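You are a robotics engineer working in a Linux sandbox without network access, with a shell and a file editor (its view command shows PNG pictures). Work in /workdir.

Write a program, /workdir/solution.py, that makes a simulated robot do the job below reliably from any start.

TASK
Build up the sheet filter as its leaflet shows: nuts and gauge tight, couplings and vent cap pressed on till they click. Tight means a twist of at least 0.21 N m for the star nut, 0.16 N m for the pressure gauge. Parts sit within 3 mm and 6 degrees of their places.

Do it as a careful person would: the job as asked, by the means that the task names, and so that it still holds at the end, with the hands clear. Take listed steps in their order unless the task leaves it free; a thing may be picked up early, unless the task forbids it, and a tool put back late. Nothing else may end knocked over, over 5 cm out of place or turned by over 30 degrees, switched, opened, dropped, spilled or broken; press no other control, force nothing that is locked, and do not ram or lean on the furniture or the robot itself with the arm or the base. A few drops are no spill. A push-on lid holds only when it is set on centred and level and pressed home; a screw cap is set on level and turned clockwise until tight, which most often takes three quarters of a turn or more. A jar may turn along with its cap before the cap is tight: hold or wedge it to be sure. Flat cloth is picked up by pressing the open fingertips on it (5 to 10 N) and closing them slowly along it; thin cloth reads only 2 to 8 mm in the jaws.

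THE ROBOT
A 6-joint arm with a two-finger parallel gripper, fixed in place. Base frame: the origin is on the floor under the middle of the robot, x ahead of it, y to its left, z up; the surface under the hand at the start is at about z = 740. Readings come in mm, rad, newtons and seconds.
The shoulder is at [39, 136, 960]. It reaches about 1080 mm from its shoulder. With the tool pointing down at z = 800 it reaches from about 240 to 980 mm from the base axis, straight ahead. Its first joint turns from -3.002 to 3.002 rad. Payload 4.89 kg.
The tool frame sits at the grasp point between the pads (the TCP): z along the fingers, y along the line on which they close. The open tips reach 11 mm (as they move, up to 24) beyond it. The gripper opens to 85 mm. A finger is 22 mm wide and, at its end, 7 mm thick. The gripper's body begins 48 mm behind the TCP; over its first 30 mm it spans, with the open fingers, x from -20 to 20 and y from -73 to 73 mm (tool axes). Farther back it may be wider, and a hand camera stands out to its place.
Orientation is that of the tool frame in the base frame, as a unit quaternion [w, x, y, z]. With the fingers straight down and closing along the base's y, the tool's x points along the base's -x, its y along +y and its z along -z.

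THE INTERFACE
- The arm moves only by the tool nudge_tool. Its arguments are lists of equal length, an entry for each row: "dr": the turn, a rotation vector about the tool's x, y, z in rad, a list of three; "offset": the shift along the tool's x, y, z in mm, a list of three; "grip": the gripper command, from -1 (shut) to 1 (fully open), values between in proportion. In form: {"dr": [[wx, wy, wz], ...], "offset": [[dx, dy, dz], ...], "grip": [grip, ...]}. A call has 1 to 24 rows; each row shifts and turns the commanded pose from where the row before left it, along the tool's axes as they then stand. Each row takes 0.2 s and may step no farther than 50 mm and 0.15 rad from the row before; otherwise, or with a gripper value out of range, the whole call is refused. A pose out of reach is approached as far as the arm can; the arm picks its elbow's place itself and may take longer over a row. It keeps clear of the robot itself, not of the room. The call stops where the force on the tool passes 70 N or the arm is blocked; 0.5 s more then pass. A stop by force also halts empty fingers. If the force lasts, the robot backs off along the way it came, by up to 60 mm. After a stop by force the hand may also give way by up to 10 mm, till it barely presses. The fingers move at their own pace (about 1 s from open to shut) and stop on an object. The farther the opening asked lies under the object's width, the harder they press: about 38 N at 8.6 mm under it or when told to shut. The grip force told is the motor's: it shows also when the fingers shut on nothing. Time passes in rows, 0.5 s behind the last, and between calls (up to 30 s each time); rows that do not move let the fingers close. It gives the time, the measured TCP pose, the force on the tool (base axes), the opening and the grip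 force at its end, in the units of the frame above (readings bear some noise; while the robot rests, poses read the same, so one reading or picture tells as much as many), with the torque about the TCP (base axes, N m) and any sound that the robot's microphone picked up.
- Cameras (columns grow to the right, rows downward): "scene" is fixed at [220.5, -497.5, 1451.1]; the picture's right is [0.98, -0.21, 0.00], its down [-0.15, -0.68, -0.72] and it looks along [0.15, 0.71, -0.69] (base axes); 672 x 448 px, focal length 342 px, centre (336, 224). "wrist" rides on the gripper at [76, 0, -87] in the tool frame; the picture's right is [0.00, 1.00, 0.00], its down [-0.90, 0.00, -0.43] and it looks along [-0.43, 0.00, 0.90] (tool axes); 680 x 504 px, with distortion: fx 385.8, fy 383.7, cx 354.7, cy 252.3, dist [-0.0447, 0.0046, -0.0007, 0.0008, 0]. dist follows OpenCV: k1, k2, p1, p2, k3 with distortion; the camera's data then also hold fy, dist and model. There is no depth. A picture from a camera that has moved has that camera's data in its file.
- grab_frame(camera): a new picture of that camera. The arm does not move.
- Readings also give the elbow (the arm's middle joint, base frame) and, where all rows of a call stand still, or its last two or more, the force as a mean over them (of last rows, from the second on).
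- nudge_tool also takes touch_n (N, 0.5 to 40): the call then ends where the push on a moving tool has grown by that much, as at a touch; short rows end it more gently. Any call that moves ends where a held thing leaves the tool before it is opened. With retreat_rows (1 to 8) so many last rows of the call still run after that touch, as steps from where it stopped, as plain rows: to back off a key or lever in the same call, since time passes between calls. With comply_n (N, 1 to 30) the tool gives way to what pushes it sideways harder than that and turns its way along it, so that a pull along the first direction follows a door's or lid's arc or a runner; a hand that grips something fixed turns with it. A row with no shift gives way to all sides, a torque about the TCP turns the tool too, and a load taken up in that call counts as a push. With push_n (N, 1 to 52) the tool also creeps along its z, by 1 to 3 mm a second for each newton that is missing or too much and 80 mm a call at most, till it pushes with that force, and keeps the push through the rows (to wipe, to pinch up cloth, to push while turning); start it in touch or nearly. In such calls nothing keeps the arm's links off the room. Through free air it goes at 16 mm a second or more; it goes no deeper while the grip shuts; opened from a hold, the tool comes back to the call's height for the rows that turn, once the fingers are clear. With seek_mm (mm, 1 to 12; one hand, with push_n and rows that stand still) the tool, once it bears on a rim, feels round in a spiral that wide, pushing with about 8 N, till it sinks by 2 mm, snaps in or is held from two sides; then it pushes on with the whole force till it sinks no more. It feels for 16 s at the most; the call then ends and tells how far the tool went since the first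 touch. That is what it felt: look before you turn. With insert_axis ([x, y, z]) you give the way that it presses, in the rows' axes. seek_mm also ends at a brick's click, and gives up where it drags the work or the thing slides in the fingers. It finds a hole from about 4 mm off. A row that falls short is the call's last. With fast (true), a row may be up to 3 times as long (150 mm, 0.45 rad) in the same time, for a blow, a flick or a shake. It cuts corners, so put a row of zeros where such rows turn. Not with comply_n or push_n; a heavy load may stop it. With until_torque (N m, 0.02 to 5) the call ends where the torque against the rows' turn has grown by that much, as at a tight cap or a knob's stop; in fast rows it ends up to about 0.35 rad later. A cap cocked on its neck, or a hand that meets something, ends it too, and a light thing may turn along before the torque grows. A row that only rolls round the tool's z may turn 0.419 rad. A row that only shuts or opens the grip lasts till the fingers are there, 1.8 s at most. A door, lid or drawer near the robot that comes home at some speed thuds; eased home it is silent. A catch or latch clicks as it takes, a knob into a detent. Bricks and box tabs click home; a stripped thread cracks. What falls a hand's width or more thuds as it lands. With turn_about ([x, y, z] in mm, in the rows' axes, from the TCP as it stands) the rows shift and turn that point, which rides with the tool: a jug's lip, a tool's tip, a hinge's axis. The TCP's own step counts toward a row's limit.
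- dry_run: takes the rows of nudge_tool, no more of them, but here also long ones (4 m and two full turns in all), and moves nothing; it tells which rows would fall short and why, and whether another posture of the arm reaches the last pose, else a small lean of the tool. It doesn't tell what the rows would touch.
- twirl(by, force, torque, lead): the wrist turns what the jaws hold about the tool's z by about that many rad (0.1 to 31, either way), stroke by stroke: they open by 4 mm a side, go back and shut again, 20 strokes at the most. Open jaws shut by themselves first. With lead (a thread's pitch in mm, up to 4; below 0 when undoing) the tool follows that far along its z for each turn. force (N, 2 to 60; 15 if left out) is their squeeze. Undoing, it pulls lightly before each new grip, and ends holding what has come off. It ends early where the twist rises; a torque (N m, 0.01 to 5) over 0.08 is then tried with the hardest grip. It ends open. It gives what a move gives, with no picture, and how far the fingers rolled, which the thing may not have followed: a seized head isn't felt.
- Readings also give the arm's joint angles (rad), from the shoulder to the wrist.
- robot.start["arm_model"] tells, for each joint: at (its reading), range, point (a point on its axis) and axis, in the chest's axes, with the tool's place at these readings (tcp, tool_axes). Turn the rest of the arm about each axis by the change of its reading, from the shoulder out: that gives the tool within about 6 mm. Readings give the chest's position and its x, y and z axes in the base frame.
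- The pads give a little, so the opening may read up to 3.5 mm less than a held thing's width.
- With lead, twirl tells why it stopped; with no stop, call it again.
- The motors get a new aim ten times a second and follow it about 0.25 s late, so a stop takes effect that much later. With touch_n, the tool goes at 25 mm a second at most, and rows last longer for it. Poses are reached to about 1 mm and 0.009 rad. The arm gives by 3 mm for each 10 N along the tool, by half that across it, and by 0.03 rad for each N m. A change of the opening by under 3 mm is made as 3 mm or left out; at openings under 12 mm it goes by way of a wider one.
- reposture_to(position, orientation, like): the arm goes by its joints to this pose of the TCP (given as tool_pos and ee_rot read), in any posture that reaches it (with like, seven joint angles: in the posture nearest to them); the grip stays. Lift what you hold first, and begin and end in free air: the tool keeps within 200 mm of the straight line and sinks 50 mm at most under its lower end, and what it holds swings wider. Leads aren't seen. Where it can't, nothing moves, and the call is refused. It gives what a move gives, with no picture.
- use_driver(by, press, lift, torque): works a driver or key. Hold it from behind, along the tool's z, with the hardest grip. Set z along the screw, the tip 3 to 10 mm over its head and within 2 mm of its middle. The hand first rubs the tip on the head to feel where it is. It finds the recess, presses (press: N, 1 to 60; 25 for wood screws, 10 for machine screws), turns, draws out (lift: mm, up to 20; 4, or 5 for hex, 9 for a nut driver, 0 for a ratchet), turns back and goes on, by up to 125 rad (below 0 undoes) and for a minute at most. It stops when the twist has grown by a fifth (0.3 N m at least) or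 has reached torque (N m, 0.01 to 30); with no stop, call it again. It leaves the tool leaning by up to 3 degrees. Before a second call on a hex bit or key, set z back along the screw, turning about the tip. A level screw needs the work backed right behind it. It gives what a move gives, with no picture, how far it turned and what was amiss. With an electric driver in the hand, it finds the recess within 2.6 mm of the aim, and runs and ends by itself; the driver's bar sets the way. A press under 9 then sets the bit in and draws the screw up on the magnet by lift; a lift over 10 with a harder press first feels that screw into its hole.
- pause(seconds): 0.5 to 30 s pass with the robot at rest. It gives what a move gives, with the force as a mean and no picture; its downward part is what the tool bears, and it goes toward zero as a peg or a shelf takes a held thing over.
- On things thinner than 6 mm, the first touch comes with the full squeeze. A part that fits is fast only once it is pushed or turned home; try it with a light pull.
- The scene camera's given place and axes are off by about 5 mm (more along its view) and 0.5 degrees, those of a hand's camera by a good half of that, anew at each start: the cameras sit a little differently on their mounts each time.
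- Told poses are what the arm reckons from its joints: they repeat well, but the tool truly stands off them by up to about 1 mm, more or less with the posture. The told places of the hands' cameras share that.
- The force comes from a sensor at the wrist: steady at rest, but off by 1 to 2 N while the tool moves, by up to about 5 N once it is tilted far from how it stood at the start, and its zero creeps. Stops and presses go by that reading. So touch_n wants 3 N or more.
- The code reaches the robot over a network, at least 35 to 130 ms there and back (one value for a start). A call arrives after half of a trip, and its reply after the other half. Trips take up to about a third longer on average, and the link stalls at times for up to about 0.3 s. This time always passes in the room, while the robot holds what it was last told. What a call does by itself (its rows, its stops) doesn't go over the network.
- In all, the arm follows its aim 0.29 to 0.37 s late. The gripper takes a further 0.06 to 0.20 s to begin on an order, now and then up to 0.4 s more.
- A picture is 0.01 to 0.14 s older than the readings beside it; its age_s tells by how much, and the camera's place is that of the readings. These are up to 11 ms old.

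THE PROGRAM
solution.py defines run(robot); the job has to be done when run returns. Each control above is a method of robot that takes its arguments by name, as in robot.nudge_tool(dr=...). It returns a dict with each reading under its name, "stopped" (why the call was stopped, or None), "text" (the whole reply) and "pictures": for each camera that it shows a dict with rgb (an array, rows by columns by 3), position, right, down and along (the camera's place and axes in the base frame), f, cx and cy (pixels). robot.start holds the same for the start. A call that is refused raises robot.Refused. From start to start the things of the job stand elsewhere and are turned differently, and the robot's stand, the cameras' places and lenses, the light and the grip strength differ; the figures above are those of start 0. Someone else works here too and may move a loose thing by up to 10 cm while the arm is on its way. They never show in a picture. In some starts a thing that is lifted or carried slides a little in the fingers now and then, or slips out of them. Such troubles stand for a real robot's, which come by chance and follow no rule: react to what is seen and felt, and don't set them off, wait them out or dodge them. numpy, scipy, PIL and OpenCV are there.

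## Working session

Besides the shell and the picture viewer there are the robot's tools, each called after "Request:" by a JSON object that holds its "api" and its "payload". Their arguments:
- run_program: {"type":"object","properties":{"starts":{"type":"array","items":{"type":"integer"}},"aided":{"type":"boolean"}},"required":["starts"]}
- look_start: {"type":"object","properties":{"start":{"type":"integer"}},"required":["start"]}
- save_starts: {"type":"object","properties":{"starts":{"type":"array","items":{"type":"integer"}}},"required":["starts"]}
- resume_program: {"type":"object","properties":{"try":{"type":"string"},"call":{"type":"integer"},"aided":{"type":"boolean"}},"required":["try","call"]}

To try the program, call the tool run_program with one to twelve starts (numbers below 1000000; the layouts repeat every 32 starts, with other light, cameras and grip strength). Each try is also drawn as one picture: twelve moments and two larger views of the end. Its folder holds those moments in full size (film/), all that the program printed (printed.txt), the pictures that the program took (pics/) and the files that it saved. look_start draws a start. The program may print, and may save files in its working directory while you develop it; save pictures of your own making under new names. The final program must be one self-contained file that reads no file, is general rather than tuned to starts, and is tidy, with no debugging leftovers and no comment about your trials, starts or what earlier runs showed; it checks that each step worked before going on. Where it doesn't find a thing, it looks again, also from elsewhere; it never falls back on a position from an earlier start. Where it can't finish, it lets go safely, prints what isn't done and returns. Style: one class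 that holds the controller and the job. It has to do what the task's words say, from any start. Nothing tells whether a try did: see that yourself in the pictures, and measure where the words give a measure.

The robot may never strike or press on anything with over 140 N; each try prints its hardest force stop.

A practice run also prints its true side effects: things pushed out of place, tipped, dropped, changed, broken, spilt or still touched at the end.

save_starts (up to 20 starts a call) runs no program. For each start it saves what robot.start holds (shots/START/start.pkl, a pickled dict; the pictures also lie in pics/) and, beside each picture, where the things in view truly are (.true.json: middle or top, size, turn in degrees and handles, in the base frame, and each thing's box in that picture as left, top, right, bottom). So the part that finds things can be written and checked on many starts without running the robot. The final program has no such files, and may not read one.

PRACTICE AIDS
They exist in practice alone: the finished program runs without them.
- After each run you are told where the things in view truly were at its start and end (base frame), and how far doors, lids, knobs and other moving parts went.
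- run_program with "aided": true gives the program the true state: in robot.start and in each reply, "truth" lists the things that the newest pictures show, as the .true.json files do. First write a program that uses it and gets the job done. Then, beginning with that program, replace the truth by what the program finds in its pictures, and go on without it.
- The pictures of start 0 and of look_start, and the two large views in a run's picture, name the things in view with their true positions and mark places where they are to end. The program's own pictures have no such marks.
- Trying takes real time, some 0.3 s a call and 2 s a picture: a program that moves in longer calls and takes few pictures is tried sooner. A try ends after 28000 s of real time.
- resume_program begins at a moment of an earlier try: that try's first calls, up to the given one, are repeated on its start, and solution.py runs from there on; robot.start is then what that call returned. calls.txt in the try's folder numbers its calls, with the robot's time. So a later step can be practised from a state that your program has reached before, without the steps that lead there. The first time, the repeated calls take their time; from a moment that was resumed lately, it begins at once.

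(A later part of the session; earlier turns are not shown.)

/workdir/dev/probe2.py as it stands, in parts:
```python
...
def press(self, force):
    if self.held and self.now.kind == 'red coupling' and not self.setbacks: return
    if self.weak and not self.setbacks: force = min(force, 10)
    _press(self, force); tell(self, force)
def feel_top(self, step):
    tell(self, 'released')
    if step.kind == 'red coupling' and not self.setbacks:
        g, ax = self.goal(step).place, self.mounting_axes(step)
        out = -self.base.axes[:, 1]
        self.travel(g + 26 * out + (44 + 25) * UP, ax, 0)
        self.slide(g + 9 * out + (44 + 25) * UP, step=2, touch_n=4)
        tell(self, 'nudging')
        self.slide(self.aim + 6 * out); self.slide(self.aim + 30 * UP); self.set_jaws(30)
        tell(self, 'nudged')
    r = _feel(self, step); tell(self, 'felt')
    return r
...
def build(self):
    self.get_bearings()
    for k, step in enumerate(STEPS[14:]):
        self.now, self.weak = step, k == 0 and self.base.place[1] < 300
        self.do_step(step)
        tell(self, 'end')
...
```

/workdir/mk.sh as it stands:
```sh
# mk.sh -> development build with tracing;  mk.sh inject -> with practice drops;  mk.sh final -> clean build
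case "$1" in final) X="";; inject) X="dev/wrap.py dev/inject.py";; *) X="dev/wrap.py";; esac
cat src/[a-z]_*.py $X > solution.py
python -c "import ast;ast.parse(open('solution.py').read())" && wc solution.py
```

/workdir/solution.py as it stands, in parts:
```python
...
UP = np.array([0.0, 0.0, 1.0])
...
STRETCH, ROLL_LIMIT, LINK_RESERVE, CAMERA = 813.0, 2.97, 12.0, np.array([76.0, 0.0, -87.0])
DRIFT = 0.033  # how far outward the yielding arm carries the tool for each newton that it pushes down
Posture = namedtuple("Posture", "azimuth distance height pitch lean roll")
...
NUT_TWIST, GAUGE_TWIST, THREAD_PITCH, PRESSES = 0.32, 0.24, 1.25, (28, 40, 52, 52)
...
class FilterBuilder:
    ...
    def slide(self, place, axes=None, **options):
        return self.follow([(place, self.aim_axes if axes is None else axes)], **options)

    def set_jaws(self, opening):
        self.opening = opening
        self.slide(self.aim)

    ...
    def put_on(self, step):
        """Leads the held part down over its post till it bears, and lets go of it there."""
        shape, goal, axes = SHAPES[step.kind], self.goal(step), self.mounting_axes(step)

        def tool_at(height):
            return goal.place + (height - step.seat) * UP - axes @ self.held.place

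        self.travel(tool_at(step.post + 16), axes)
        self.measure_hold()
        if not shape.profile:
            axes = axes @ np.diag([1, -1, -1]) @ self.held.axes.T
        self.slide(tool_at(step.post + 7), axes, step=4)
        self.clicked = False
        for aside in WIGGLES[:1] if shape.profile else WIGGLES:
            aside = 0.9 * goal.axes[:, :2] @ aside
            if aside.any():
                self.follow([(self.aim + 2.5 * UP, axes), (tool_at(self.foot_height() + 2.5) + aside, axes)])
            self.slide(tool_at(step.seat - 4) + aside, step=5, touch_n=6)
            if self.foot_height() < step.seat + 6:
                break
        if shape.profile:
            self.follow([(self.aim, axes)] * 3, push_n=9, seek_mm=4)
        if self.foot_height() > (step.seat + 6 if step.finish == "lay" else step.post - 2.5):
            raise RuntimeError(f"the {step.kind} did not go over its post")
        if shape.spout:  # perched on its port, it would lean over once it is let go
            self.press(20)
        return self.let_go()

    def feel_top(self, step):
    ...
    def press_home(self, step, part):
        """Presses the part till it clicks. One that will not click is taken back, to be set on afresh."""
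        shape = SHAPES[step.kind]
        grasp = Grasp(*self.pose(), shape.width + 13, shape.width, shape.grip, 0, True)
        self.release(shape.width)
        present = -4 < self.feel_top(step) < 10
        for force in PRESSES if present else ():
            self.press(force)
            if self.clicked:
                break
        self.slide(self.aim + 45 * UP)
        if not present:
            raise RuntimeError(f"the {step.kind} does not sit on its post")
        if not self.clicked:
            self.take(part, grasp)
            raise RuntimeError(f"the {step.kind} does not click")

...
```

Request:
{"api": "run_program", "payload": {"starts": [81,7,46,73], "aided": true}}

```text
start 81: the program ran to its end; ended at 391 s after 204 calls; force stops 0; side effects: none; picture: runs/041_start81/film.png
truly, at the start (base frame, mm): filter sheet middle [323.0, 509.0, 754.0], turned -64.0 degrees; filter plate middle [498.0, 296.0, 746.0], turned -72.0 degrees; filter sheet middle [397.0, 545.0, 754.0], turned -64.0 degrees; filter plate middle [776.0, 277.0, 746.0], turned 108.0 degrees; filter sheet middle [471.0, 581.0, 754.0], turned -64.0 degrees; filter plate middle [771.0, 102.0, 746.0], turned 41.0 degrees; filter sheet middle [544.0, 617.0, 754.0], turned -64.0 degrees; pressure cover middle [818.0, 405.0, 752.0], turned -57.0 degrees; thrust collar middle [1009.0, 250.0, 744.0], turned -173.0 degrees; thrust collar middle [913.0, 338.0, 744.0], turned 137.0 degrees; star nut middle [993.0, 324.0, 750.0], turned 0.0 degrees; star nut middle [706.0, 173.0, 750.0], turned 59.0 degrees; pressure gauge middle [712.0, 486.0, 755.0], turned -160.0 degrees; hose coupling middle [439.0, 403.0, 750.0], turned 38.0 degrees; hose coupling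 middle [578.0, 781.0, 750.0], turned -99.0 degrees; vent cap middle [412.0, 741.0, 749.0], turned 58.0 degrees
truly, at the end (base frame, mm): filter sheet middle [323.0, 509.0, 754.0], turned -64.0 degrees; filter plate middle [498.0, 296.0, 746.0], turned -72.0 degrees; filter sheet middle [397.0, 545.0, 754.0], turned -64.0 degrees; filter plate middle [776.0, 277.0, 746.0], turned 108.0 degrees; filter sheet middle [471.0, 581.0, 754.0], turned -64.0 degrees; filter plate middle [771.0, 102.0, 746.0], turned 41.0 degrees; filter sheet middle [544.0, 617.0, 754.0], turned -64.0 degrees; pressure cover middle [818.0, 405.0, 752.0], turned -57.0 degrees; star nut middle [993.0, 324.0, 750.0], turned 0.0 degrees; star nut middle [706.0, 173.0, 750.0], turned 59.0 degrees; pressure gauge middle [712.0, 486.0, 755.0], turned -160.0 degrees; hose coupling middle [538.0, 411.0, 792.0], turned -86.0 degrees; hose coupling middle [623.0, 327.0, 792.0], turned 94.0 degrees; vent cap middle [412.0, 741.0, 749.0], turned 58.0 degrees; sheet rest middle [434.0, 563.0, 746.0], turned -64.0 degrees; filter leaflet middle [830.0, 618.0, 873.0], turned -45.0 degrees
fitted 2

start 7: the program ran to its end; ended at 434 s after 204 calls; force stops 0; side effects: none; picture: runs/041_start7/film.png
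truly, at the start (base frame, mm): filter sheet middle [861.0, -308.0, 754.0], turned 73.0 degrees; filter plate middle [907.0, -72.0, 746.0], turned 175.0 degrees; filter sheet middle [783.0, -284.0, 754.0], turned 73.0 degrees; filter plate middle [824.0, 140.0, 746.0], turned -106.0 degrees; filter sheet middle [704.0, -260.0, 754.0], turned 73.0 degrees; filter plate middle [582.0, 154.0, 746.0], turned 85.0 degrees; filter sheet middle [626.0, -235.0, 754.0], turned 73.0 degrees; pressure cover middle [591.0, -74.0, 752.0], turned 78.0 degrees; thrust collar middle [570.0, 255.0, 744.0], turned -27.0 degrees; star nut middle [889.0, 253.0, 750.0], turned 167.0 degrees; star nut middle [426.0, 268.0, 750.0], turned -88.0 degrees; pressure gauge middle [512.0, -418.0, 755.0], turned -154.0 degrees; hose coupling middle [707.0, -416.0, 750.0], turned 155.0 degrees; hose coupling middle [545.0, -328.0, 750.0], turned 120.0 degrees; vent cap middle [628.0, -496.0, 749.0], turned 172.0 degrees
truly, at the end (base frame, mm): filter sheet middle [861.0, -308.0, 754.0], turned 73.0 degrees; filter plate middle [907.0, -72.0, 746.0], turned 175.0 degrees; filter sheet middle [783.0, -284.0, 754.0], turned 73.0 degrees; filter plate middle [824.0, 140.0, 746.0], turned -106.0 degrees; filter sheet middle [704.0, -260.0, 754.0], turned 73.0 degrees; filter plate middle [582.0, 154.0, 746.0], turned 85.0 degrees; filter sheet middle [626.0, -235.0, 754.0], turned 73.0 degrees; pressure cover middle [591.0, -74.0, 752.0], turned 78.0 degrees; thrust collar middle [904.0, 37.0, 744.0], turned -150.0 degrees; thrust collar middle [570.0, 255.0, 744.0], turned -27.0 degrees; star nut middle [889.0, 253.0, 750.0], turned 167.0 degrees; star nut middle [426.0, 268.0, 750.0], turned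 -88.0 degrees; pressure gauge middle [512.0, -418.0, 755.0], turned -154.0 degrees; hose coupling middle [778.0, -110.0, 792.0], turned -68.0 degrees; hose coupling middle [780.0, 10.0, 793.0], turned -113.0 degrees; sheet rest middle [743.0, -272.0, 746.0], turned 73.0 degrees
fitted 2

start 46: the program ran to its end; ended at 285 s after 145 calls; force stops 0; side effects: none; picture: runs/041_start46/film.png
truly, at the start (base frame, mm): filter sheet middle [446.0, 488.0, 754.0], turned -44.0 degrees; filter plate middle [705.0, 243.0, 746.0], turned -62.0 degrees; filter sheet middle [502.0, 547.0, 754.0], turned -44.0 degrees; filter plate middle [783.0, 288.0, 746.0], turned -45.0 degrees; filter sheet middle [559.0, 606.0, 754.0], turned -44.0 degrees; filter plate middle [760.0, 519.0, 746.0], turned 148.0 degrees; filter sheet middle [616.0, 666.0, 754.0], turned -44.0 degrees; pressure cover middle [889.0, 339.0, 752.0], turned -145.0 degrees; thrust collar middle [607.0, 215.0, 744.0], turned 38.0 degrees; thrust collar middle [573.0, 98.0, 744.0], turned -14.0 degrees; star nut middle [799.0, 86.0, 750.0], turned 155.0 degrees; star nut middle [1018.0, 430.0, 750.0], turned 44.0 degrees; pressure gauge middle [612.0, 797.0, 755.0], turned 121.0 degrees; hose coupling middle [546.0, 364.0, 750.0], turned -53.0 degrees; hose coupling middle [496.0, 742.0, 750.0], turned -7.0 degrees; vent cap middle [310.0, 489.0, 749.0], turned -131.0 degrees
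truly, at the end (base frame, mm): filter sheet middle [446.0, 488.0, 754.0], turned -44.0 degrees; filter plate middle [705.0, 243.0, 746.0], turned -62.0 degrees; filter sheet middle [502.0, 547.0, 754.0], turned -44.0 degrees; filter plate middle [783.0, 288.0, 746.0], turned -45.0 degrees; filter sheet middle [559.0, 606.0, 754.0], turned -44.0 degrees; filter plate middle [760.0, 519.0, 746.0], turned 148.0 degrees; filter sheet middle [616.0, 666.0, 754.0], turned -44.0 degrees; pressure cover middle [889.0, 339.0, 752.0], turned -145.0 degrees; thrust collar middle [607.0, 215.0, 744.0], turned 38.0 degrees; thrust collar middle [573.0, 98.0, 744.0], turned -14.0 degrees; star nut middle [799.0, 86.0, 750.0], turned 155.0 degrees; star nut middle [1018.0, 430.0, 750.0], turned 44.0 degrees; pressure gauge middle [612.0, 797.0, 755.0], turned 121.0 degrees; hose coupling middle [574.0, 448.0, 793.0], turned 172.0 degrees; hose coupling middle [658.0, 362.0, 792.0], turned 161.0 degrees; sheet rest middle [531.0, 577.0, 746.0], turned -44.0 degrees
fitted 2

start 73: the program ran to its end; ended at 347 s after 173 calls; force stops 0; side effects: none; picture: runs/041_start73/film.png
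truly, at the start (base frame, mm): filter sheet middle [350.0, 399.0, 754.0], turned -49.0 degrees; filter plate middle [662.0, 395.0, 746.0], turned -40.0 degrees; filter sheet middle [412.0, 453.0, 754.0], turned -49.0 degrees; filter plate middle [705.0, -92.0, 746.0], turned -47.0 degrees; filter sheet middle [474.0, 506.0, 754.0], turned -49.0 degrees; filter plate middle [466.0, 34.0, 746.0], turned 54.0 degrees; filter sheet middle [536.0, 560.0, 754.0], turned -49.0 degrees; pressure cover middle [791.0, 265.0, 752.0], turned -14.0 degrees; thrust collar middle [937.0, 225.0, 744.0], turned 94.0 degrees; thrust collar middle [809.0, 24.0, 744.0], turned -129.0 degrees; star nut middle [649.0, 77.0, 750.0], turned -4.0 degrees; star nut middle [859.0, 109.0, 750.0], turned 121.0 degrees; pressure gauge middle [427.0, 200.0, 755.0], turned 117.0 degrees; hose coupling middle [357.0, 268.0, 750.0], turned 124.0 degrees; hose coupling middle [479.0, 739.0, 750.0], turned 178.0 degrees; vent cap middle [404.0, 699.0, 749.0], turned -53.0 degrees
truly, at the end (base frame, mm): filter sheet middle [350.0, 399.0, 754.0], turned -49.0 degrees; filter plate middle [662.0, 395.0, 746.0], turned -40.0 degrees; filter sheet middle [412.0, 453.0, 754.0], turned -49.0 degrees; filter plate middle [705.0, -92.0, 746.0], turned -47.0 degrees; filter sheet middle [474.0, 506.0, 754.0], turned -49.0 degrees; filter plate middle [466.0, 34.0, 746.0], turned 54.0 degrees; filter sheet middle [536.0, 560.0, 754.0], turned -49.0 degrees; pressure cover middle [791.0, 265.0, 752.0], turned -14.0 degrees; thrust collar middle [937.0, 225.0, 744.0], turned 94.0 degrees; thrust collar middle [809.0, 24.0, 744.0], turned -129.0 degrees; star nut middle [649.0, 77.0, 750.0], turned -4.0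 degrees; star nut middle [859.0, 109.0, 750.0], turned 121.0 degrees; pressure gauge middle [427.0, 200.0, 755.0], turned 117.0 degrees; hose coupling middle [503.0, 306.0, 793.0], turned -66.0 degrees; hose coupling middle [588.0, 221.0, 793.0], turned -63.0 degrees; vent cap middle [405.0, 699.0, 749.0], turned -53.0 degrees
fitted 2
```

```bash
cd /workdir; for s in 81 7 46 73; do echo == $s; sed -n '/measure_hold/,$p' runs/041_start$s/log.txt | grep -E "TRUTH|snap|feel_top|measure_hold|^[a-z]|set_down|take\(" | sed -E 's/^ +#[0-9]+ nudge_tool.*heard: snap/      SNAP/' | cut -c1-150; done
```

```text
== 81
  measure_hold() #96-97 pic34-35 t=217 cpu=0.1 ->  <blue coupling [-0.4  0.2 30.1] z[   0    0 -100] yaw-1 sinf>
      SNAP
   TRUTH 20 [ 0.9  0.1 23. ] tilt 3 tool [ 1.   1.6 30.3] F [-5.2, 5.4, 15.2]
   TRUTH released [ 0.9  0.1 23. ] tilt 3 tool [ 1.6  2.4 59.5] F [-0.3, 0.4, -0.6]
  feel_top(blue coupling) #105-108 pic37-37 t=247 cpu=0.1 -> -0.16 
   TRUTH felt [ 0.9  0.1 23. ] tilt 3 tool [ 0.2 -0.1 45.9] F [0.2, 0.2, 1.0]
   TRUTH 28 [ 0.9  0.1 22. ] tilt 2 tool [ 0.1 -0.3 44.6] F [-4.6, -1.1, 28.4]
   TRUTH end [ 0.9  0.1 22. ] tilt 2 tool [-0.5 -1.1 76.8] F [-0.1, 0.0, -0.6]
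  take(<red coupling [421.1 389.9 750.3] z[77 64  0] yaw130 s0.50> <G [441.9 407.3 766.9] z[-49 -41 -77] o34 d6.5 p-50 sq0>) #118-122 pic42-42 t=268 c
  set_down([367.9 370.2 767.1] M) #122-127 pic42-42 t=278 cpu=0.1 ->  
  take(<red coupling [379.4 382.  740. ] z[  0   0 100] yaw30 sinf> <G [379.4 382.  769.8] z[   0    0 -100] o34 d11.0 p0 sq1>) #132-136 pic44-44 t=29
  measure_hold() #137-138 pic44-45 t=296 cpu=0.1 ->  <red coupling [-0.7  0.3 29. ] z[   0    0 -100] yaw-2 sinf>
   TRUTH released [ 0.8 -1.7 30. ] tilt 1 tool [-0.7 -2.6 72.5] F [0.2, 0.0, -0.5]
   TRUTH nudging [ 4.8  1.3 31. ] tilt 13 tool [-6.1 -6.2 69. ] F [-0.7, -0.6, -0.4]
   TRUTH nudged [ 4.8  1.3 31. ] tilt 13 tool [-10.3 -10.7  98.7] F [0.0, 0.2, -0.3]
  feel_top(red coupling) #152-155 pic48-48 t=322 cpu=0.1 -> 8.24 
   TRUTH felt [ 4.8  2.3 31. ] tilt 14 tool [ 0.3  0.5 54.3] F [-0.1, 0.0, 0.3]
   TRUTH 28 [ 5.8  3.3 29. ] tilt 18 tool [ 0.8  0.7 52.3] F [-1.1, -2.4, 27.8]
   TRUTH 40 [ 5.8  3.3 29. ] tilt 18 tool [ 0.8  0.6 52.1] F [-3.5, -4.3, 39.3]
   TRUTH 52 [ 5.8  3.3 29. ] tilt 18 tool [ 0.7  0.3 52. ] F [-4.7, -4.1, 51.8]
   TRUTH 52 [ 5.8  3.3 29. ] tilt 17 tool [ 0.6  0.3 51.9] F [-5.0, -4.3, 51.8]
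  take(<red coupling [537.2 411.5 779.1] z[  0  -2 100] yaw-133 sinf> <G [536.8 410.3 808.1] z[   0    2 -100] o34 d11.0 p0 sq1>) #165-170 pic53-53 t=
red coupling: the red coupling does not click
  set_down([428.7 430.7 769.8] M) #170-175 pic53-53 t=346 cpu=0.1 ->  
  take(<red coupling [425.7 428.7 740. ] z[  0   0 100] yaw30 sinf> <G [425.7 428.7 769.8] z[   0    0 -100] o34 d11.0 p0 sq1>) #180-184 pic55-55 t=36
  measure_hold() #185-186 pic55-56 t=367 cpu=0.1 ->  <red coupling [-1.4  0.5 29.4] z[   0    0 -100] yaw-0 sinf>
   TRUTH 20 [ 0.8 -0.7 28. ] tilt 1 tool [-0.1 -0.5 35.1] F [-4.4, -2.8, 20.7]
   TRUTH released [ 0.8 -0.7 28. ] tilt 1 tool [-0.8  0.2 61.3] F [-0.1, -0.3, -0.1]
  feel_top(red coupling) #194-197 pic58-58 t=385 cpu=0.1 -> 4.14 
   TRUTH felt [ 0.8 -0.7 28. ] tilt 1 tool [ 0.6 -0.  50.2] F [0.1, 0.1, 0.8]
   TRUTH 28 [ 1.8  0.3 27. ] tilt 3 tool [ 0.9  0.4 48.7] F [-1.2, 0.2, 26.0]
      SNAP
   TRUTH 40 [ 0.8 -0.7 22. ] tilt 1 tool [ 0.4 -0.3 44. ] F [-4.0, -1.9, 40.4]
   TRUTH end [ 0.8 -0.7 22. ] tilt 0 tool [-0.5 -0.8 72. ] F [-0.1, 0.0, -0.5]
== 7
  measure_hold() #94-95 pic32-33 t=244 cpu=0.1 ->  <blue coupling [-0.9  0.5 29.7] z[   0    0 -100] yaw-6 sinf>
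   TRUTH 10 [-0.6 -1.3 27. ] tilt 1 tool [-1.4 -1.1 35.4] F [-1.9, 0.5, 9.1]
   TRUTH released [-0.6 -1.3 27. ] tilt 1 tool [-2.1 -1.7 66. ] F [-0.1, -0.1, 0.4]
  feel_top(blue coupling) #103-106 pic35-35 t=264 cpu=0.1 -> 4.14 
   TRUTH felt [-0.6 -1.3 27. ] tilt 1 tool [ 0.1 -0.5 50.2] F [0.1, -0.3, 1.4]
   TRUTH 10 [-0.6 -1.3 27. ] tilt 2 tool [ 0.3 -0.4 49.8] F [-1.3, -2.2, 10.6]
   TRUTH 10 [-0.6 -1.3 27. ] tilt 2 tool [ 0.3 -0.4 49.8] F [-0.9, -2.2, 8.7]
   TRUTH 10 [-0.6 -1.3 27. ] tilt 2 tool [ 0.4 -0.4 49.8] F [-1.6, -2.2, 10.9]
   TRUTH 10 [-0.6 -1.3 27. ] tilt 2 tool [ 0.4 -0.3 49.8] F [-1.0, -2.3, 8.6]
  take(<blue coupling [779.5  11.1 775.7] z[ -1  -1 100] yaw-174 sinf> <G [778.2  10.2 805.4] z[   1    1 -100] o34 d11.0 p0 sq1>) #116-121 pic40-40 t
blue coupling: the blue coupling does not click
  set_down([698.1 156.6 770. ] M) #121-126 pic40-40 t=290 cpu=0.1 ->  
  take(<blue coupling [698.6 158.  740. ] z[  0   0 100] yaw30 sinf> <G [698.6 158.  769.8] z[   0    0 -100] o34 d11.0 p0 sq1>) #131-135 pic42-42 t=3
  measure_hold() #136-137 pic42-43 t=315 cpu=0.1 ->  <blue coupling [-0.6  0.7 30.1] z[   0    0 -100] yaw-4 sinf>
   TRUTH 20 [-1.6 -1.3 26. ] tilt 2 tool [-0.5 -1.  33.8] F [-5.5, 0.6, 19.0]
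   TRUTH released [-1.6 -1.3 26. ] tilt 2 tool [-1.6 -1.4 58.9] F [-0.3, -0.4, 0.4]
  feel_top(blue coupling) #145-148 pic45-45 t=336 cpu=0.1 -> 2.94 
   TRUTH felt [-1.6 -1.3 26. ] tilt 2 tool [-0.  -0.6 49. ] F [0.4, -1.1, 1.3]
      SNAP
   TRUTH 28 [ 0.4 -1.3 23. ] tilt 3 tool [ 1.1 -0.6 44.7] F [-2.5, -0.4, 24.0]
   TRUTH end [ 0.4 -1.3 23. ] tilt 2 tool [-0.4  0.2 77.4] F [-0.1, -0.2, 0.0]
  take(<red coupling [ 726.7 -425.5  750.3] z[-87  50   0] yaw-120 s0.41> <G [ 703.1 -414.9  770.5] z[ 57 -16 -81] o34 d4.3 p55 sq0>) #158-164 pic50-5
  set_down([ 690.9 -421.1  765.8] M) #164-169 pic50-50 t=376 cpu=0.1 ->  
  take(<red coupling [ 701.2 -405.2  740. ] z[  0   0 100] yaw30 sinf> <G [ 701.2 -405.2  769.8] z[   0    0 -100] o34 d11.0 p0 sq1>) #174-178 pic52-5
  measure_hold() #179-180 pic52-53 t=401 cpu=0.1 ->  <red coupling [-0.9  0.3 29.3] z[   0    0 -100] yaw-5 sinf>
   TRUTH released [ 0.2 -2.3 30. ] tilt 3 tool [-1.6 -1.4 72.3] F [-0.2, 0.0, 0.5]
   TRUTH nudging [-4.8 -0.3 31. ] tilt 10 tool [ 9.6  0.1 68.7] F [0.1, -0.2, 0.8]
   TRUTH nudged [-4.8 -0.3 31. ] tilt 10 tool [15.1  0.6 99. ] F [-0.4, -0.3, 0.7]
  feel_top(red coupling) #194-197 pic56-56 t=428 cpu=0.1 -> 8.74 
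   TRUTH felt [-4.8 -1.3 31. ] tilt 10 tool [ 0.5  0.2 54.8] F [-0.3, -1.0, 1.6]
   TRUTH 28 [-2.8 -2.3 27. ] tilt 6 tool [ 2.  -0.8 49.5] F [0.9, -0.2, 25.3]
      SNAP
   TRUTH 40 [-1.8 -1.3 22. ] tilt 3 tool [ 3.  -0.4 44.5] F [2.2, -0.1, 38.3]
   TRUTH end [-1.8 -1.3 22. ] tilt 2 tool [-0.5 -0.  70. ] F [-0.1, 0.0, 0.6]
== 46
  measure_hold() #75-76 pic27-28 t=171 cpu=0.1 ->  <blue coupling [-1.1  0.2 29.6] z[   0    0 -100] yaw-3 sinf>
   TRUTH 20 [-1.  -0.8 28. ] tilt 1 tool [-0.7 -0.4 36. ] F [-6.1, -3.0, 20.8]
   TRUTH released [-1.  -0.8 28. ] tilt 1 tool [-1.1  0.5 61. ] F [-1.4, -0.5, -0.4]
  feel_top(blue coupling) #84-87 pic30-30 t=190 cpu=0.1 -> 5.14 
   TRUTH felt [-1.  -0.8 28. ] tilt 1 tool [ 0.1  0.  51.2] F [-1.2, 1.1, 0.6]
   TRUTH 28 [-1.   0.2 27. ] tilt 2 tool [ 0.4  0.4 49.8] F [-3.1, 1.7, 27.7]
      SNAP
   TRUTH 40 [-1.   0.2 22. ] tilt 2 tool [ 0.6  0.4 45.2] F [-6.0, 0.5, 39.0]
   TRUTH end [-1.   0.2 22. ] tilt 2 tool [-1.3 -0.9 71.1] F [-1.1, 0.2, -1.4]
  take(<red coupling [533.2 381.3 750.3] z[ 64 -77   0] yaw40 s0.45> <G [549.7 361.5 767.4] z[-37  44 -82] o34 d6.7 p55 sq0>) #99-104 pic36-36 t=221 c
  set_down([515.4 327.8 765.8] M) #104-109 pic36-36 t=231 cpu=0.1 ->  
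  take(<red coupling [530.4 320.5 740. ] z[  0   0 100] yaw30 sinf> <G [530.4 320.5 769.8] z[   0    0 -100] o34 d11.0 p0 sq1>) #115-119 pic38-38 t=25
  measure_hold() #120-121 pic38-39 t=256 cpu=0.1 ->  <red coupling [-0.6  0.3 29.9] z[   0    0 -100] yaw-1 sinf>
   TRUTH released [-1.  -0.4 27. ] tilt 1 tool [-1.6 -0.4 70.6] F [-1.2, 0.5, -0.6]
   TRUTH nudging [ 1.   1.6 27. ] tilt 8 tool [-8.  -7.5 69.4] F [-0.5, -0.2, -0.5]
   TRUTH nudged [ 1.   1.6 27. ] tilt 8 tool [-11.8 -12.2  99.3] F [-1.6, 0.5, -0.3]
  feel_top(red coupling) #135-138 pic42-42 t=280 cpu=0.1 -> 5.34 
   TRUTH felt [ 1.   1.6 27. ] tilt 8 tool [ 0.2 -0.1 51.4] F [-1.1, 0.0, 0.3]
   TRUTH 28 [ 0.   1.6 23. ] tilt 6 tool [-0.6 -0.3 46.8] F [-4.1, -3.2, 23.1]
      SNAP
   TRUTH 40 [ 0.   1.6 23. ] tilt 6 tool [-0.8 -0.6 45.9] F [-7.3, -5.4, 39.2]
   TRUTH end [ 0.   1.6 23. ] tilt 5 tool [-1.5 -1.1 72.2] F [-0.6, 0.5, -1.0]
== 73
  measure_hold() #102-103 pic36-37 t=231 cpu=0.1 ->  <blue coupling [-0.1 -0.3 29. ] z[   0    0 -100] yaw-3 sinf>
   TRUTH 20 [ 0.1  0.3 28. ] tilt 1 tool [-0.3  1.  35.8] F [-0.7, -2.4, 19.6]
   TRUTH released [ 0.1  0.3 28. ] tilt 1 tool [-1.   1.5 62.6] F [0.6, 0.1, 0.7]
  feel_top(blue coupling) #111-114 pic39-39 t=250 cpu=0.1 -> 5.04 
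   TRUTH felt [ 0.1  1.3 28. ] tilt 2 tool [ 0.3  0.9 51.1] F [0.6, 0.2, 1.1]
   TRUTH 28 [-0.9  1.3 27. ] tilt 3 tool [ 0.2  0.7 49.6] F [-3.4, 1.0, 27.4]
      SNAP
   TRUTH 40 [ 0.1  1.3 23. ] tilt 4 tool [ 0.5  0.6 45.1] F [-5.3, 0.7, 39.7]
   TRUTH end [ 0.1  1.3 23. ] tilt 3 tool [-1.  -0.1 73.1] F [1.0, -0.1, -0.1]
  take(<red coupling [369.  248.3 750.3] z[-50  87   0] yaw-150 s0.47> <G [356.1 270.7 767.4] z[ 29 -50 -82] o34 d6.7 p55 sq0>) #126-130 pic45-45 t=27
  set_down([363.9 262.9 765.8] M) #130-136 pic45-45 t=288 cpu=0.1 ->  
  take(<red coupling [365.2 279.1 740. ] z[  0   0 100] yaw30 sinf> <G [365.2 279.1 769.8] z[   0    0 -100] o34 d11.0 p0 sq1>) #141-145 pic47-47 t=31
  measure_hold() #146-147 pic47-48 t=313 cpu=0.1 ->  <red coupling [-0.8 -0.4 29.2] z[   0    0 -100] yaw-0 sinf>
   TRUTH released [-1.   0.4 29. ] tilt 1 tool [-2.1  0.5 71.9] F [1.2, -0.2, 0.2]
   TRUTH nudging [ 2.   3.4 28. ] tilt 10 tool [-7.3 -6.5 69. ] F [0.6, -1.5, 0.4]
   TRUTH nudged [ 2.   3.4 28. ] tilt 10 tool [-11.8 -11.3  99.4] F [0.3, -0.1, 0.2]
  feel_top(red coupling) #161-164 pic51-51 t=339 cpu=0.1 -> 6.04 
   TRUTH felt [ 2.   3.4 28. ] tilt 11 tool [ 0.2  0.2 52.1] F [0.4, 0.3, 1.0]
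   TRUTH 28 [ 1.   3.4 28. ] tilt 10 tool [-0.   0.1 51.2] F [-3.8, 0.6, 26.8]
   TRUTH 40 [ 1.   3.4 28. ] tilt 10 tool [-0.2  0.2 50.9] F [-6.5, -0.7, 39.5]
      SNAP
   TRUTH 52 [-0.   1.4 23. ] tilt 6 tool [-1.4 -0.7 45.4] F [-10.5, -5.3, 46.8]
   TRUTH end [-0.   1.4 23. ] tilt 6 tool [-1.  -0.8 71.7] F [0.7, -0.5, 0.4]
```

```bash
cd /workdir; cat > dev/t.py <<'E'
from dev.ed import *
sub(C, 'DRIFT = 0.033', 'DRIFT = 0.06')
sub(J, '''            self.press(20)
''', '''            self.press(20)
            self.press(3)
''')
sub(J, '''        present = -4 < self.feel_top(step) < 10
        for force in PRESSES if present else ():
            self.press(force)
            if self.clicked:
                break
        self.slide(self.aim + 45 * UP)
        if not present:
            raise RuntimeError(f"the {step.kind} does not sit on its post")
        if not self.clicked:
''', '''        if not -4 < self.feel_top(step) < 10:
            raise RuntimeError(f"the {step.kind} does not sit on its post")
        opening = self.opening
        self.set_jaws(0)  # this holds a spout upright
        for force in PRESSES:
            self.press(force)
            if self.clicked:
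                break
        self.set_jaws(opening)
        self.slide(self.aim + 55 * UP)
        if not self.clicked:
''')
E
python -m dev.t; python - <<'E'
s=open('/workdir/dev/probe2.py').read()
s=s.replace("    if self.held and self.now.kind == 'red coupling' and not self.setbacks: return\n","").replace("if step.kind == 'red coupling' and not self.setbacks:","if False:").replace("k == 0 and self.base.place[1] < 300","False")
open('/workdir/dev/probe3.py','w').write(s)
E
sh mk.sh; cat dev/probe3.py >> solution.py
```

```text
 1529 10593 83516 solution.py
```

Request:
{"api": "run_program", "payload": {"starts": [81,7,46,73,103,65], "aided": true}}

```text
start 81: the program ran to its end; ended at 320 s after 164 calls; force stops 0; side effects: none; picture: runs/042_start81/film.png
truly, at the start (base frame, mm): filter sheet middle [323.0, 509.0, 754.0], turned -64.0 degrees; filter plate middle [498.0, 296.0, 746.0], turned -72.0 degrees; filter sheet middle [397.0, 545.0, 754.0], turned -64.0 degrees; filter plate middle [776.0, 277.0, 746.0], turned 108.0 degrees; filter sheet middle [471.0, 581.0, 754.0], turned -64.0 degrees; filter plate middle [771.0, 102.0, 746.0], turned 41.0 degrees; filter sheet middle [544.0, 617.0, 754.0], turned -64.0 degrees; pressure cover middle [818.0, 405.0, 752.0], turned -57.0 degrees; thrust collar middle [1009.0, 250.0, 744.0], turned -173.0 degrees; thrust collar middle [913.0, 338.0, 744.0], turned 137.0 degrees; star nut middle [993.0, 324.0, 750.0], turned 0.0 degrees; star nut middle [706.0, 173.0, 750.0], turned 59.0 degrees; pressure gauge middle [712.0, 486.0, 755.0], turned -160.0 degrees; hose coupling middle [439.0, 403.0, 750.0], turned 38.0 degrees; hose coupling middle [578.0, 781.0, 750.0],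 turned -99.0 degrees; vent cap middle [412.0, 741.0, 749.0], turned 58.0 degrees
truly, at the end (base frame, mm): filter sheet middle [323.0, 509.0, 754.0], turned -64.0 degrees; filter plate middle [498.0, 296.0, 746.0], turned -72.0 degrees; filter sheet middle [397.0, 545.0, 754.0], turned -64.0 degrees; filter plate middle [776.0, 277.0, 746.0], turned 108.0 degrees; filter sheet middle [471.0, 581.0, 754.0], turned -64.0 degrees; filter plate middle [771.0, 102.0, 746.0], turned 41.0 degrees; filter sheet middle [544.0, 617.0, 754.0], turned -64.0 degrees; pressure cover middle [818.0, 405.0, 752.0], turned -57.0 degrees; star nut middle [993.0, 324.0, 750.0], turned 0.0 degrees; star nut middle [706.0, 173.0, 750.0], turned 59.0 degrees; pressure gauge middle [712.0, 486.0, 755.0], turned -160.0 degrees; hose coupling middle [538.0, 411.0, 792.0], turned -123.0 degrees; hose coupling middle [623.0, 326.0, 792.0], turned 112.0 degrees; vent cap middle [412.0, 741.0, 749.0], turned 58.0 degrees; sheet rest middle [434.0, 563.0, 746.0], turned -64.0 degrees; filter leaflet middle [830.0, 618.0, 873.0], turned -45.0 degrees
fitted 2

start 7: the program ran to its end; ended at 362 s after 163 calls; force stops 0; side effects: none; picture: runs/042_start7/film.png
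truly, at the start (base frame, mm): filter sheet middle [861.0, -308.0, 754.0], turned 73.0 degrees; filter plate middle [907.0, -72.0, 746.0], turned 175.0 degrees; filter sheet middle [783.0, -284.0, 754.0], turned 73.0 degrees; filter plate middle [824.0, 140.0, 746.0], turned -106.0 degrees; filter sheet middle [704.0, -260.0, 754.0], turned 73.0 degrees; filter plate middle [582.0, 154.0, 746.0], turned 85.0 degrees; filter sheet middle [626.0, -235.0, 754.0], turned 73.0 degrees; pressure cover middle [591.0, -74.0, 752.0], turned 78.0 degrees; thrust collar middle [570.0, 255.0, 744.0], turned -27.0 degrees; star nut middle [889.0, 253.0, 750.0], turned 167.0 degrees; star nut middle [426.0, 268.0, 750.0], turned -88.0 degrees; pressure gauge middle [512.0, -418.0, 755.0], turned -154.0 degrees; hose coupling middle [707.0, -416.0, 750.0], turned 155.0 degrees; hose coupling middle [545.0, -328.0, 750.0], turned 120.0 degrees; vent cap middle [628.0, -496.0, 749.0], turned 172.0 degrees
truly, at the end (base frame, mm): filter sheet middle [861.0, -308.0, 754.0], turned 73.0 degrees; filter plate middle [907.0, -72.0, 746.0], turned 175.0 degrees; filter sheet middle [783.0, -284.0, 754.0], turned 73.0 degrees; filter plate middle [824.0, 140.0, 746.0], turned -106.0 degrees; filter sheet middle [704.0, -260.0, 754.0], turned 73.0 degrees; filter plate middle [582.0, 154.0, 746.0], turned 85.0 degrees; filter sheet middle [626.0, -235.0, 754.0], turned 73.0 degrees; pressure cover middle [591.0, -74.0, 752.0], turned 78.0 degrees; thrust collar middle [904.0, 37.0, 744.0], turned -150.0 degrees; thrust collar middle [570.0, 255.0, 744.0], turned -27.0 degrees; star nut middle [889.0, 253.0, 750.0], turned 167.0 degrees; star nut middle [426.0, 268.0, 750.0], turned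 -88.0 degrees; pressure gauge middle [512.0, -418.0, 755.0], turned -154.0 degrees; hose coupling middle [779.0, -110.0, 792.0], turned -67.0 degrees; hose coupling middle [779.0, 10.0, 792.0], turned -64.0 degrees; sheet rest middle [743.0, -272.0, 746.0], turned 73.0 degrees
fitted 2

start 46: the program ran to its end; ended at 353 s after 175 calls; force stops 0; side effects: none; picture: runs/042_start46/film.png
truly, at the start (base frame, mm): filter sheet middle [446.0, 488.0, 754.0], turned -44.0 degrees; filter plate middle [705.0, 243.0, 746.0], turned -62.0 degrees; filter sheet middle [502.0, 547.0, 754.0], turned -44.0 degrees; filter plate middle [783.0, 288.0, 746.0], turned -45.0 degrees; filter sheet middle [559.0, 606.0, 754.0], turned -44.0 degrees; filter plate middle [760.0, 519.0, 746.0], turned 148.0 degrees; filter sheet middle [616.0, 666.0, 754.0], turned -44.0 degrees; pressure cover middle [889.0, 339.0, 752.0], turned -145.0 degrees; thrust collar middle [607.0, 215.0, 744.0], turned 38.0 degrees; thrust collar middle [573.0, 98.0, 744.0], turned -14.0 degrees; star nut middle [799.0, 86.0, 750.0], turned 155.0 degrees; star nut middle [1018.0, 430.0, 750.0], turned 44.0 degrees; pressure gauge middle [612.0, 797.0, 755.0], turned 121.0 degrees; hose coupling middle [546.0, 364.0, 750.0], turned -53.0 degrees; hose coupling middle [496.0, 742.0, 750.0], turned -7.0 degrees; vent cap middle [310.0, 489.0, 749.0], turned -131.0 degrees
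truly, at the end (base frame, mm): filter sheet middle [446.0, 488.0, 754.0], turned -44.0 degrees; filter plate middle [705.0, 243.0, 746.0], turned -62.0 degrees; filter sheet middle [502.0, 547.0, 754.0], turned -44.0 degrees; filter plate middle [783.0, 288.0, 746.0], turned -45.0 degrees; filter sheet middle [559.0, 606.0, 754.0], turned -44.0 degrees; filter plate middle [760.0, 519.0, 746.0], turned 148.0 degrees; filter sheet middle [616.0, 666.0, 754.0], turned -44.0 degrees; pressure cover middle [889.0, 339.0, 752.0], turned -145.0 degrees; thrust collar middle [607.0, 215.0, 744.0], turned 38.0 degrees; thrust collar middle [573.0, 98.0, 744.0], turned -14.0 degrees; star nut middle [799.0, 86.0, 750.0], turned 155.0 degrees; star nut middle [1018.0, 430.0, 750.0], turned 44.0 degrees; pressure gauge middle [612.0, 797.0, 755.0], turned 121.0 degrees; hose coupling middle [573.0, 446.0, 792.0], turned 174.0 degrees; hose coupling middle [658.0, 361.0, 792.0], turned 160.0 degrees; sheet rest middle [531.0, 577.0, 746.0], turned -44.0 degrees
fitted 2

start 73: the program ran to its end; ended at 300 s after 149 calls; force stops 0; side effects: none; picture: runs/042_start73/film.png
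truly, at the start (base frame, mm): filter sheet middle [350.0, 399.0, 754.0], turned -49.0 degrees; filter plate middle [662.0, 395.0, 746.0], turned -40.0 degrees; filter sheet middle [412.0, 453.0, 754.0], turned -49.0 degrees; filter plate middle [705.0, -92.0, 746.0], turned -47.0 degrees; filter sheet middle [474.0, 506.0, 754.0], turned -49.0 degrees; filter plate middle [466.0, 34.0, 746.0], turned 54.0 degrees; filter sheet middle [536.0, 560.0, 754.0], turned -49.0 degrees; pressure cover middle [791.0, 265.0, 752.0], turned -14.0 degrees; thrust collar middle [937.0, 225.0, 744.0], turned 94.0 degrees; thrust collar middle [809.0, 24.0, 744.0], turned -129.0 degrees; star nut middle [649.0, 77.0, 750.0], turned -4.0 degrees; star nut middle [859.0, 109.0, 750.0], turned 121.0 degrees; pressure gauge middle [427.0, 200.0, 755.0], turned 117.0 degrees; hose coupling middle [357.0, 268.0, 750.0], turned 124.0 degrees; hose coupling middle [479.0, 739.0, 750.0], turned 178.0 degrees; vent cap middle [404.0, 699.0, 749.0], turned -53.0 degrees
truly, at the end (base frame, mm): filter sheet middle [350.0, 399.0, 754.0], turned -49.0 degrees; filter plate middle [662.0, 395.0, 746.0], turned -40.0 degrees; filter sheet middle [412.0, 453.0, 754.0], turned -49.0 degrees; filter plate middle [705.0, -92.0, 746.0], turned -47.0 degrees; filter sheet middle [474.0, 506.0, 754.0], turned -49.0 degrees; filter plate middle [466.0, 34.0, 746.0], turned 54.0 degrees; filter sheet middle [536.0, 560.0, 754.0], turned -49.0 degrees; pressure cover middle [791.0, 265.0, 752.0], turned -14.0 degrees; thrust collar middle [937.0, 225.0, 744.0], turned 94.0 degrees; thrust collar middle [809.0, 24.0, 744.0], turned -129.0 degrees; star nut middle [649.0, 77.0, 750.0], turned -4.0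 degrees; star nut middle [859.0, 109.0, 750.0], turned 121.0 degrees; pressure gauge middle [427.0, 200.0, 755.0], turned 117.0 degrees; hose coupling middle [503.0, 305.0, 792.0], turned -66.0 degrees; hose coupling middle [588.0, 220.0, 792.0], turned -34.0 degrees; vent cap middle [404.0, 699.0, 749.0], turned -53.0 degrees
fitted 2

start 103: the program ran to its end; ended at 492 s after 234 calls; force stops 0; side effects: none; picture: runs/042_start103/film.png
truly, at the start (base frame, mm): filter sheet middle [861.0, -308.0, 754.0], turned 73.0 degrees; filter plate middle [907.0, -72.0, 746.0], turned 175.0 degrees; filter sheet middle [783.0, -284.0, 754.0], turned 73.0 degrees; filter plate middle [824.0, 140.0, 746.0], turned -106.0 degrees; filter sheet middle [704.0, -260.0, 754.0], turned 73.0 degrees; filter plate middle [582.0, 154.0, 746.0], turned 85.0 degrees; filter sheet middle [626.0, -235.0, 754.0], turned 73.0 degrees; pressure cover middle [591.0, -74.0, 752.0], turned 78.0 degrees; thrust collar middle [904.0, 37.0, 744.0], turned -150.0 degrees; thrust collar middle [570.0, 255.0, 744.0], turned -27.0 degrees; star nut middle [889.0, 253.0, 750.0], turned 167.0 degrees; star nut middle [426.0, 268.0, 750.0], turned -88.0 degrees; pressure gauge middle [512.0, -418.0, 755.0], turned -154.0 degrees; hose coupling middle [707.0, -416.0, 750.0], turned 155.0 degrees; hose coupling middle [545.0, -328.0, 750.0], turned 120.0 degrees; filter leaflet middle [423.0, -46.0, 873.0], turned 90.0 degrees
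truly, at the end (base frame, mm): filter sheet middle [861.0, -308.0, 754.0], turned 73.0 degrees; filter plate middle [907.0, -72.0, 746.0], turned 175.0 degrees; filter sheet middle [783.0, -284.0, 754.0], turned 73.0 degrees; filter plate middle [824.0, 140.0, 746.0], turned -106.0 degrees; filter sheet middle [704.0, -260.0, 754.0], turned 73.0 degrees; filter plate middle [582.0, 154.0, 746.0], turned 85.0 degrees; filter sheet middle [626.0, -235.0, 754.0], turned 73.0 degrees; pressure cover middle [591.0, -74.0, 752.0], turned 78.0 degrees; thrust collar middle [904.0, 37.0, 744.0], turned -150.0 degrees; thrust collar middle [570.0, 255.0, 744.0], turned -27.0 degrees; star nut middle [889.0, 253.0, 750.0], turned 167.0 degrees; star nut middle [426.0, 268.0, 750.0], turned -88.0 degrees; pressure gauge middle [512.0, -418.0, 755.0], turned -154.0 degrees; hose coupling middle [779.0, -110.0, 792.0], turned 170.0 degrees; hose coupling middle [779.0, 10.0, 792.0], turned -53.0 degrees; sheet rest middle [743.0, -272.0, 746.0], turned 73.0 degrees
fitted 2

start 65: the program ran to its end; ended at 282 s after 137 calls; force stops 0; side effects: none; picture: runs/042_start65/film.png
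truly, at the start (base frame, mm): filter sheet middle [345.0, 542.0, 754.0], turned -48.0 degrees; filter plate middle [595.0, 215.0, 746.0], turned 176.0 degrees; filter sheet middle [406.0, 596.0, 754.0], turned -48.0 degrees; filter plate middle [694.0, 290.0, 746.0], turned -46.0 degrees; filter sheet middle [466.0, 651.0, 754.0], turned -48.0 degrees; filter plate middle [797.0, 351.0, 746.0], turned -40.0 degrees; filter sheet middle [527.0, 706.0, 754.0], turned -48.0 degrees; pressure cover middle [866.0, 421.0, 752.0], turned -43.0 degrees; thrust collar middle [861.0, 236.0, 744.0], turned -143.0 degrees; thrust collar middle [700.0, 559.0, 744.0], turned 56.0 degrees; star nut middle [820.0, 160.0, 750.0], turned -71.0 degrees; star nut middle [939.0, 316.0, 750.0], turned -39.0 degrees; pressure gauge middle [345.0, 723.0, 755.0], turned 126.0 degrees; hose coupling middle [602.0, 624.0, 750.0], turned -60.0 degrees; hose coupling middle [466.0, 435.0, 750.0], turned 2.0 degrees; vent cap middle [583.0, 733.0, 749.0], turned -123.0 degrees
truly, at the end (base frame, mm): filter sheet middle [345.0, 542.0, 754.0], turned -48.0 degrees; filter plate middle [595.0, 215.0, 746.0], turned 176.0 degrees; filter sheet middle [406.0, 596.0, 754.0], turned -48.0 degrees; filter plate middle [694.0, 290.0, 746.0], turned -46.0 degrees; filter sheet middle [466.0, 651.0, 754.0], turned -48.0 degrees; filter plate middle [797.0, 351.0, 746.0], turned -40.0 degrees; filter sheet middle [527.0, 706.0, 754.0], turned -48.0 degrees; pressure cover middle [866.0, 421.0, 752.0], turned -43.0 degrees; thrust collar middle [700.0, 559.0, 744.0], turned 56.0 degrees; star nut middle [820.0, 160.0, 750.0], turned -71.0 degrees; pressure gauge middle [345.0, 723.0, 755.0],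 turned 126.0 degrees; hose coupling middle [538.0, 481.0, 792.0], turned 164.0 degrees; hose coupling middle [623.0, 397.0, 792.0], turned -150.0 degrees; vent cap middle [583.0, 733.0, 749.0], turned -123.0 degrees; sheet rest middle [436.0, 624.0, 746.0], turned -48.0 degrees; filter leaflet middle [809.0, 700.0, 873.0], turned -46.0 degrees
fitted 2
```

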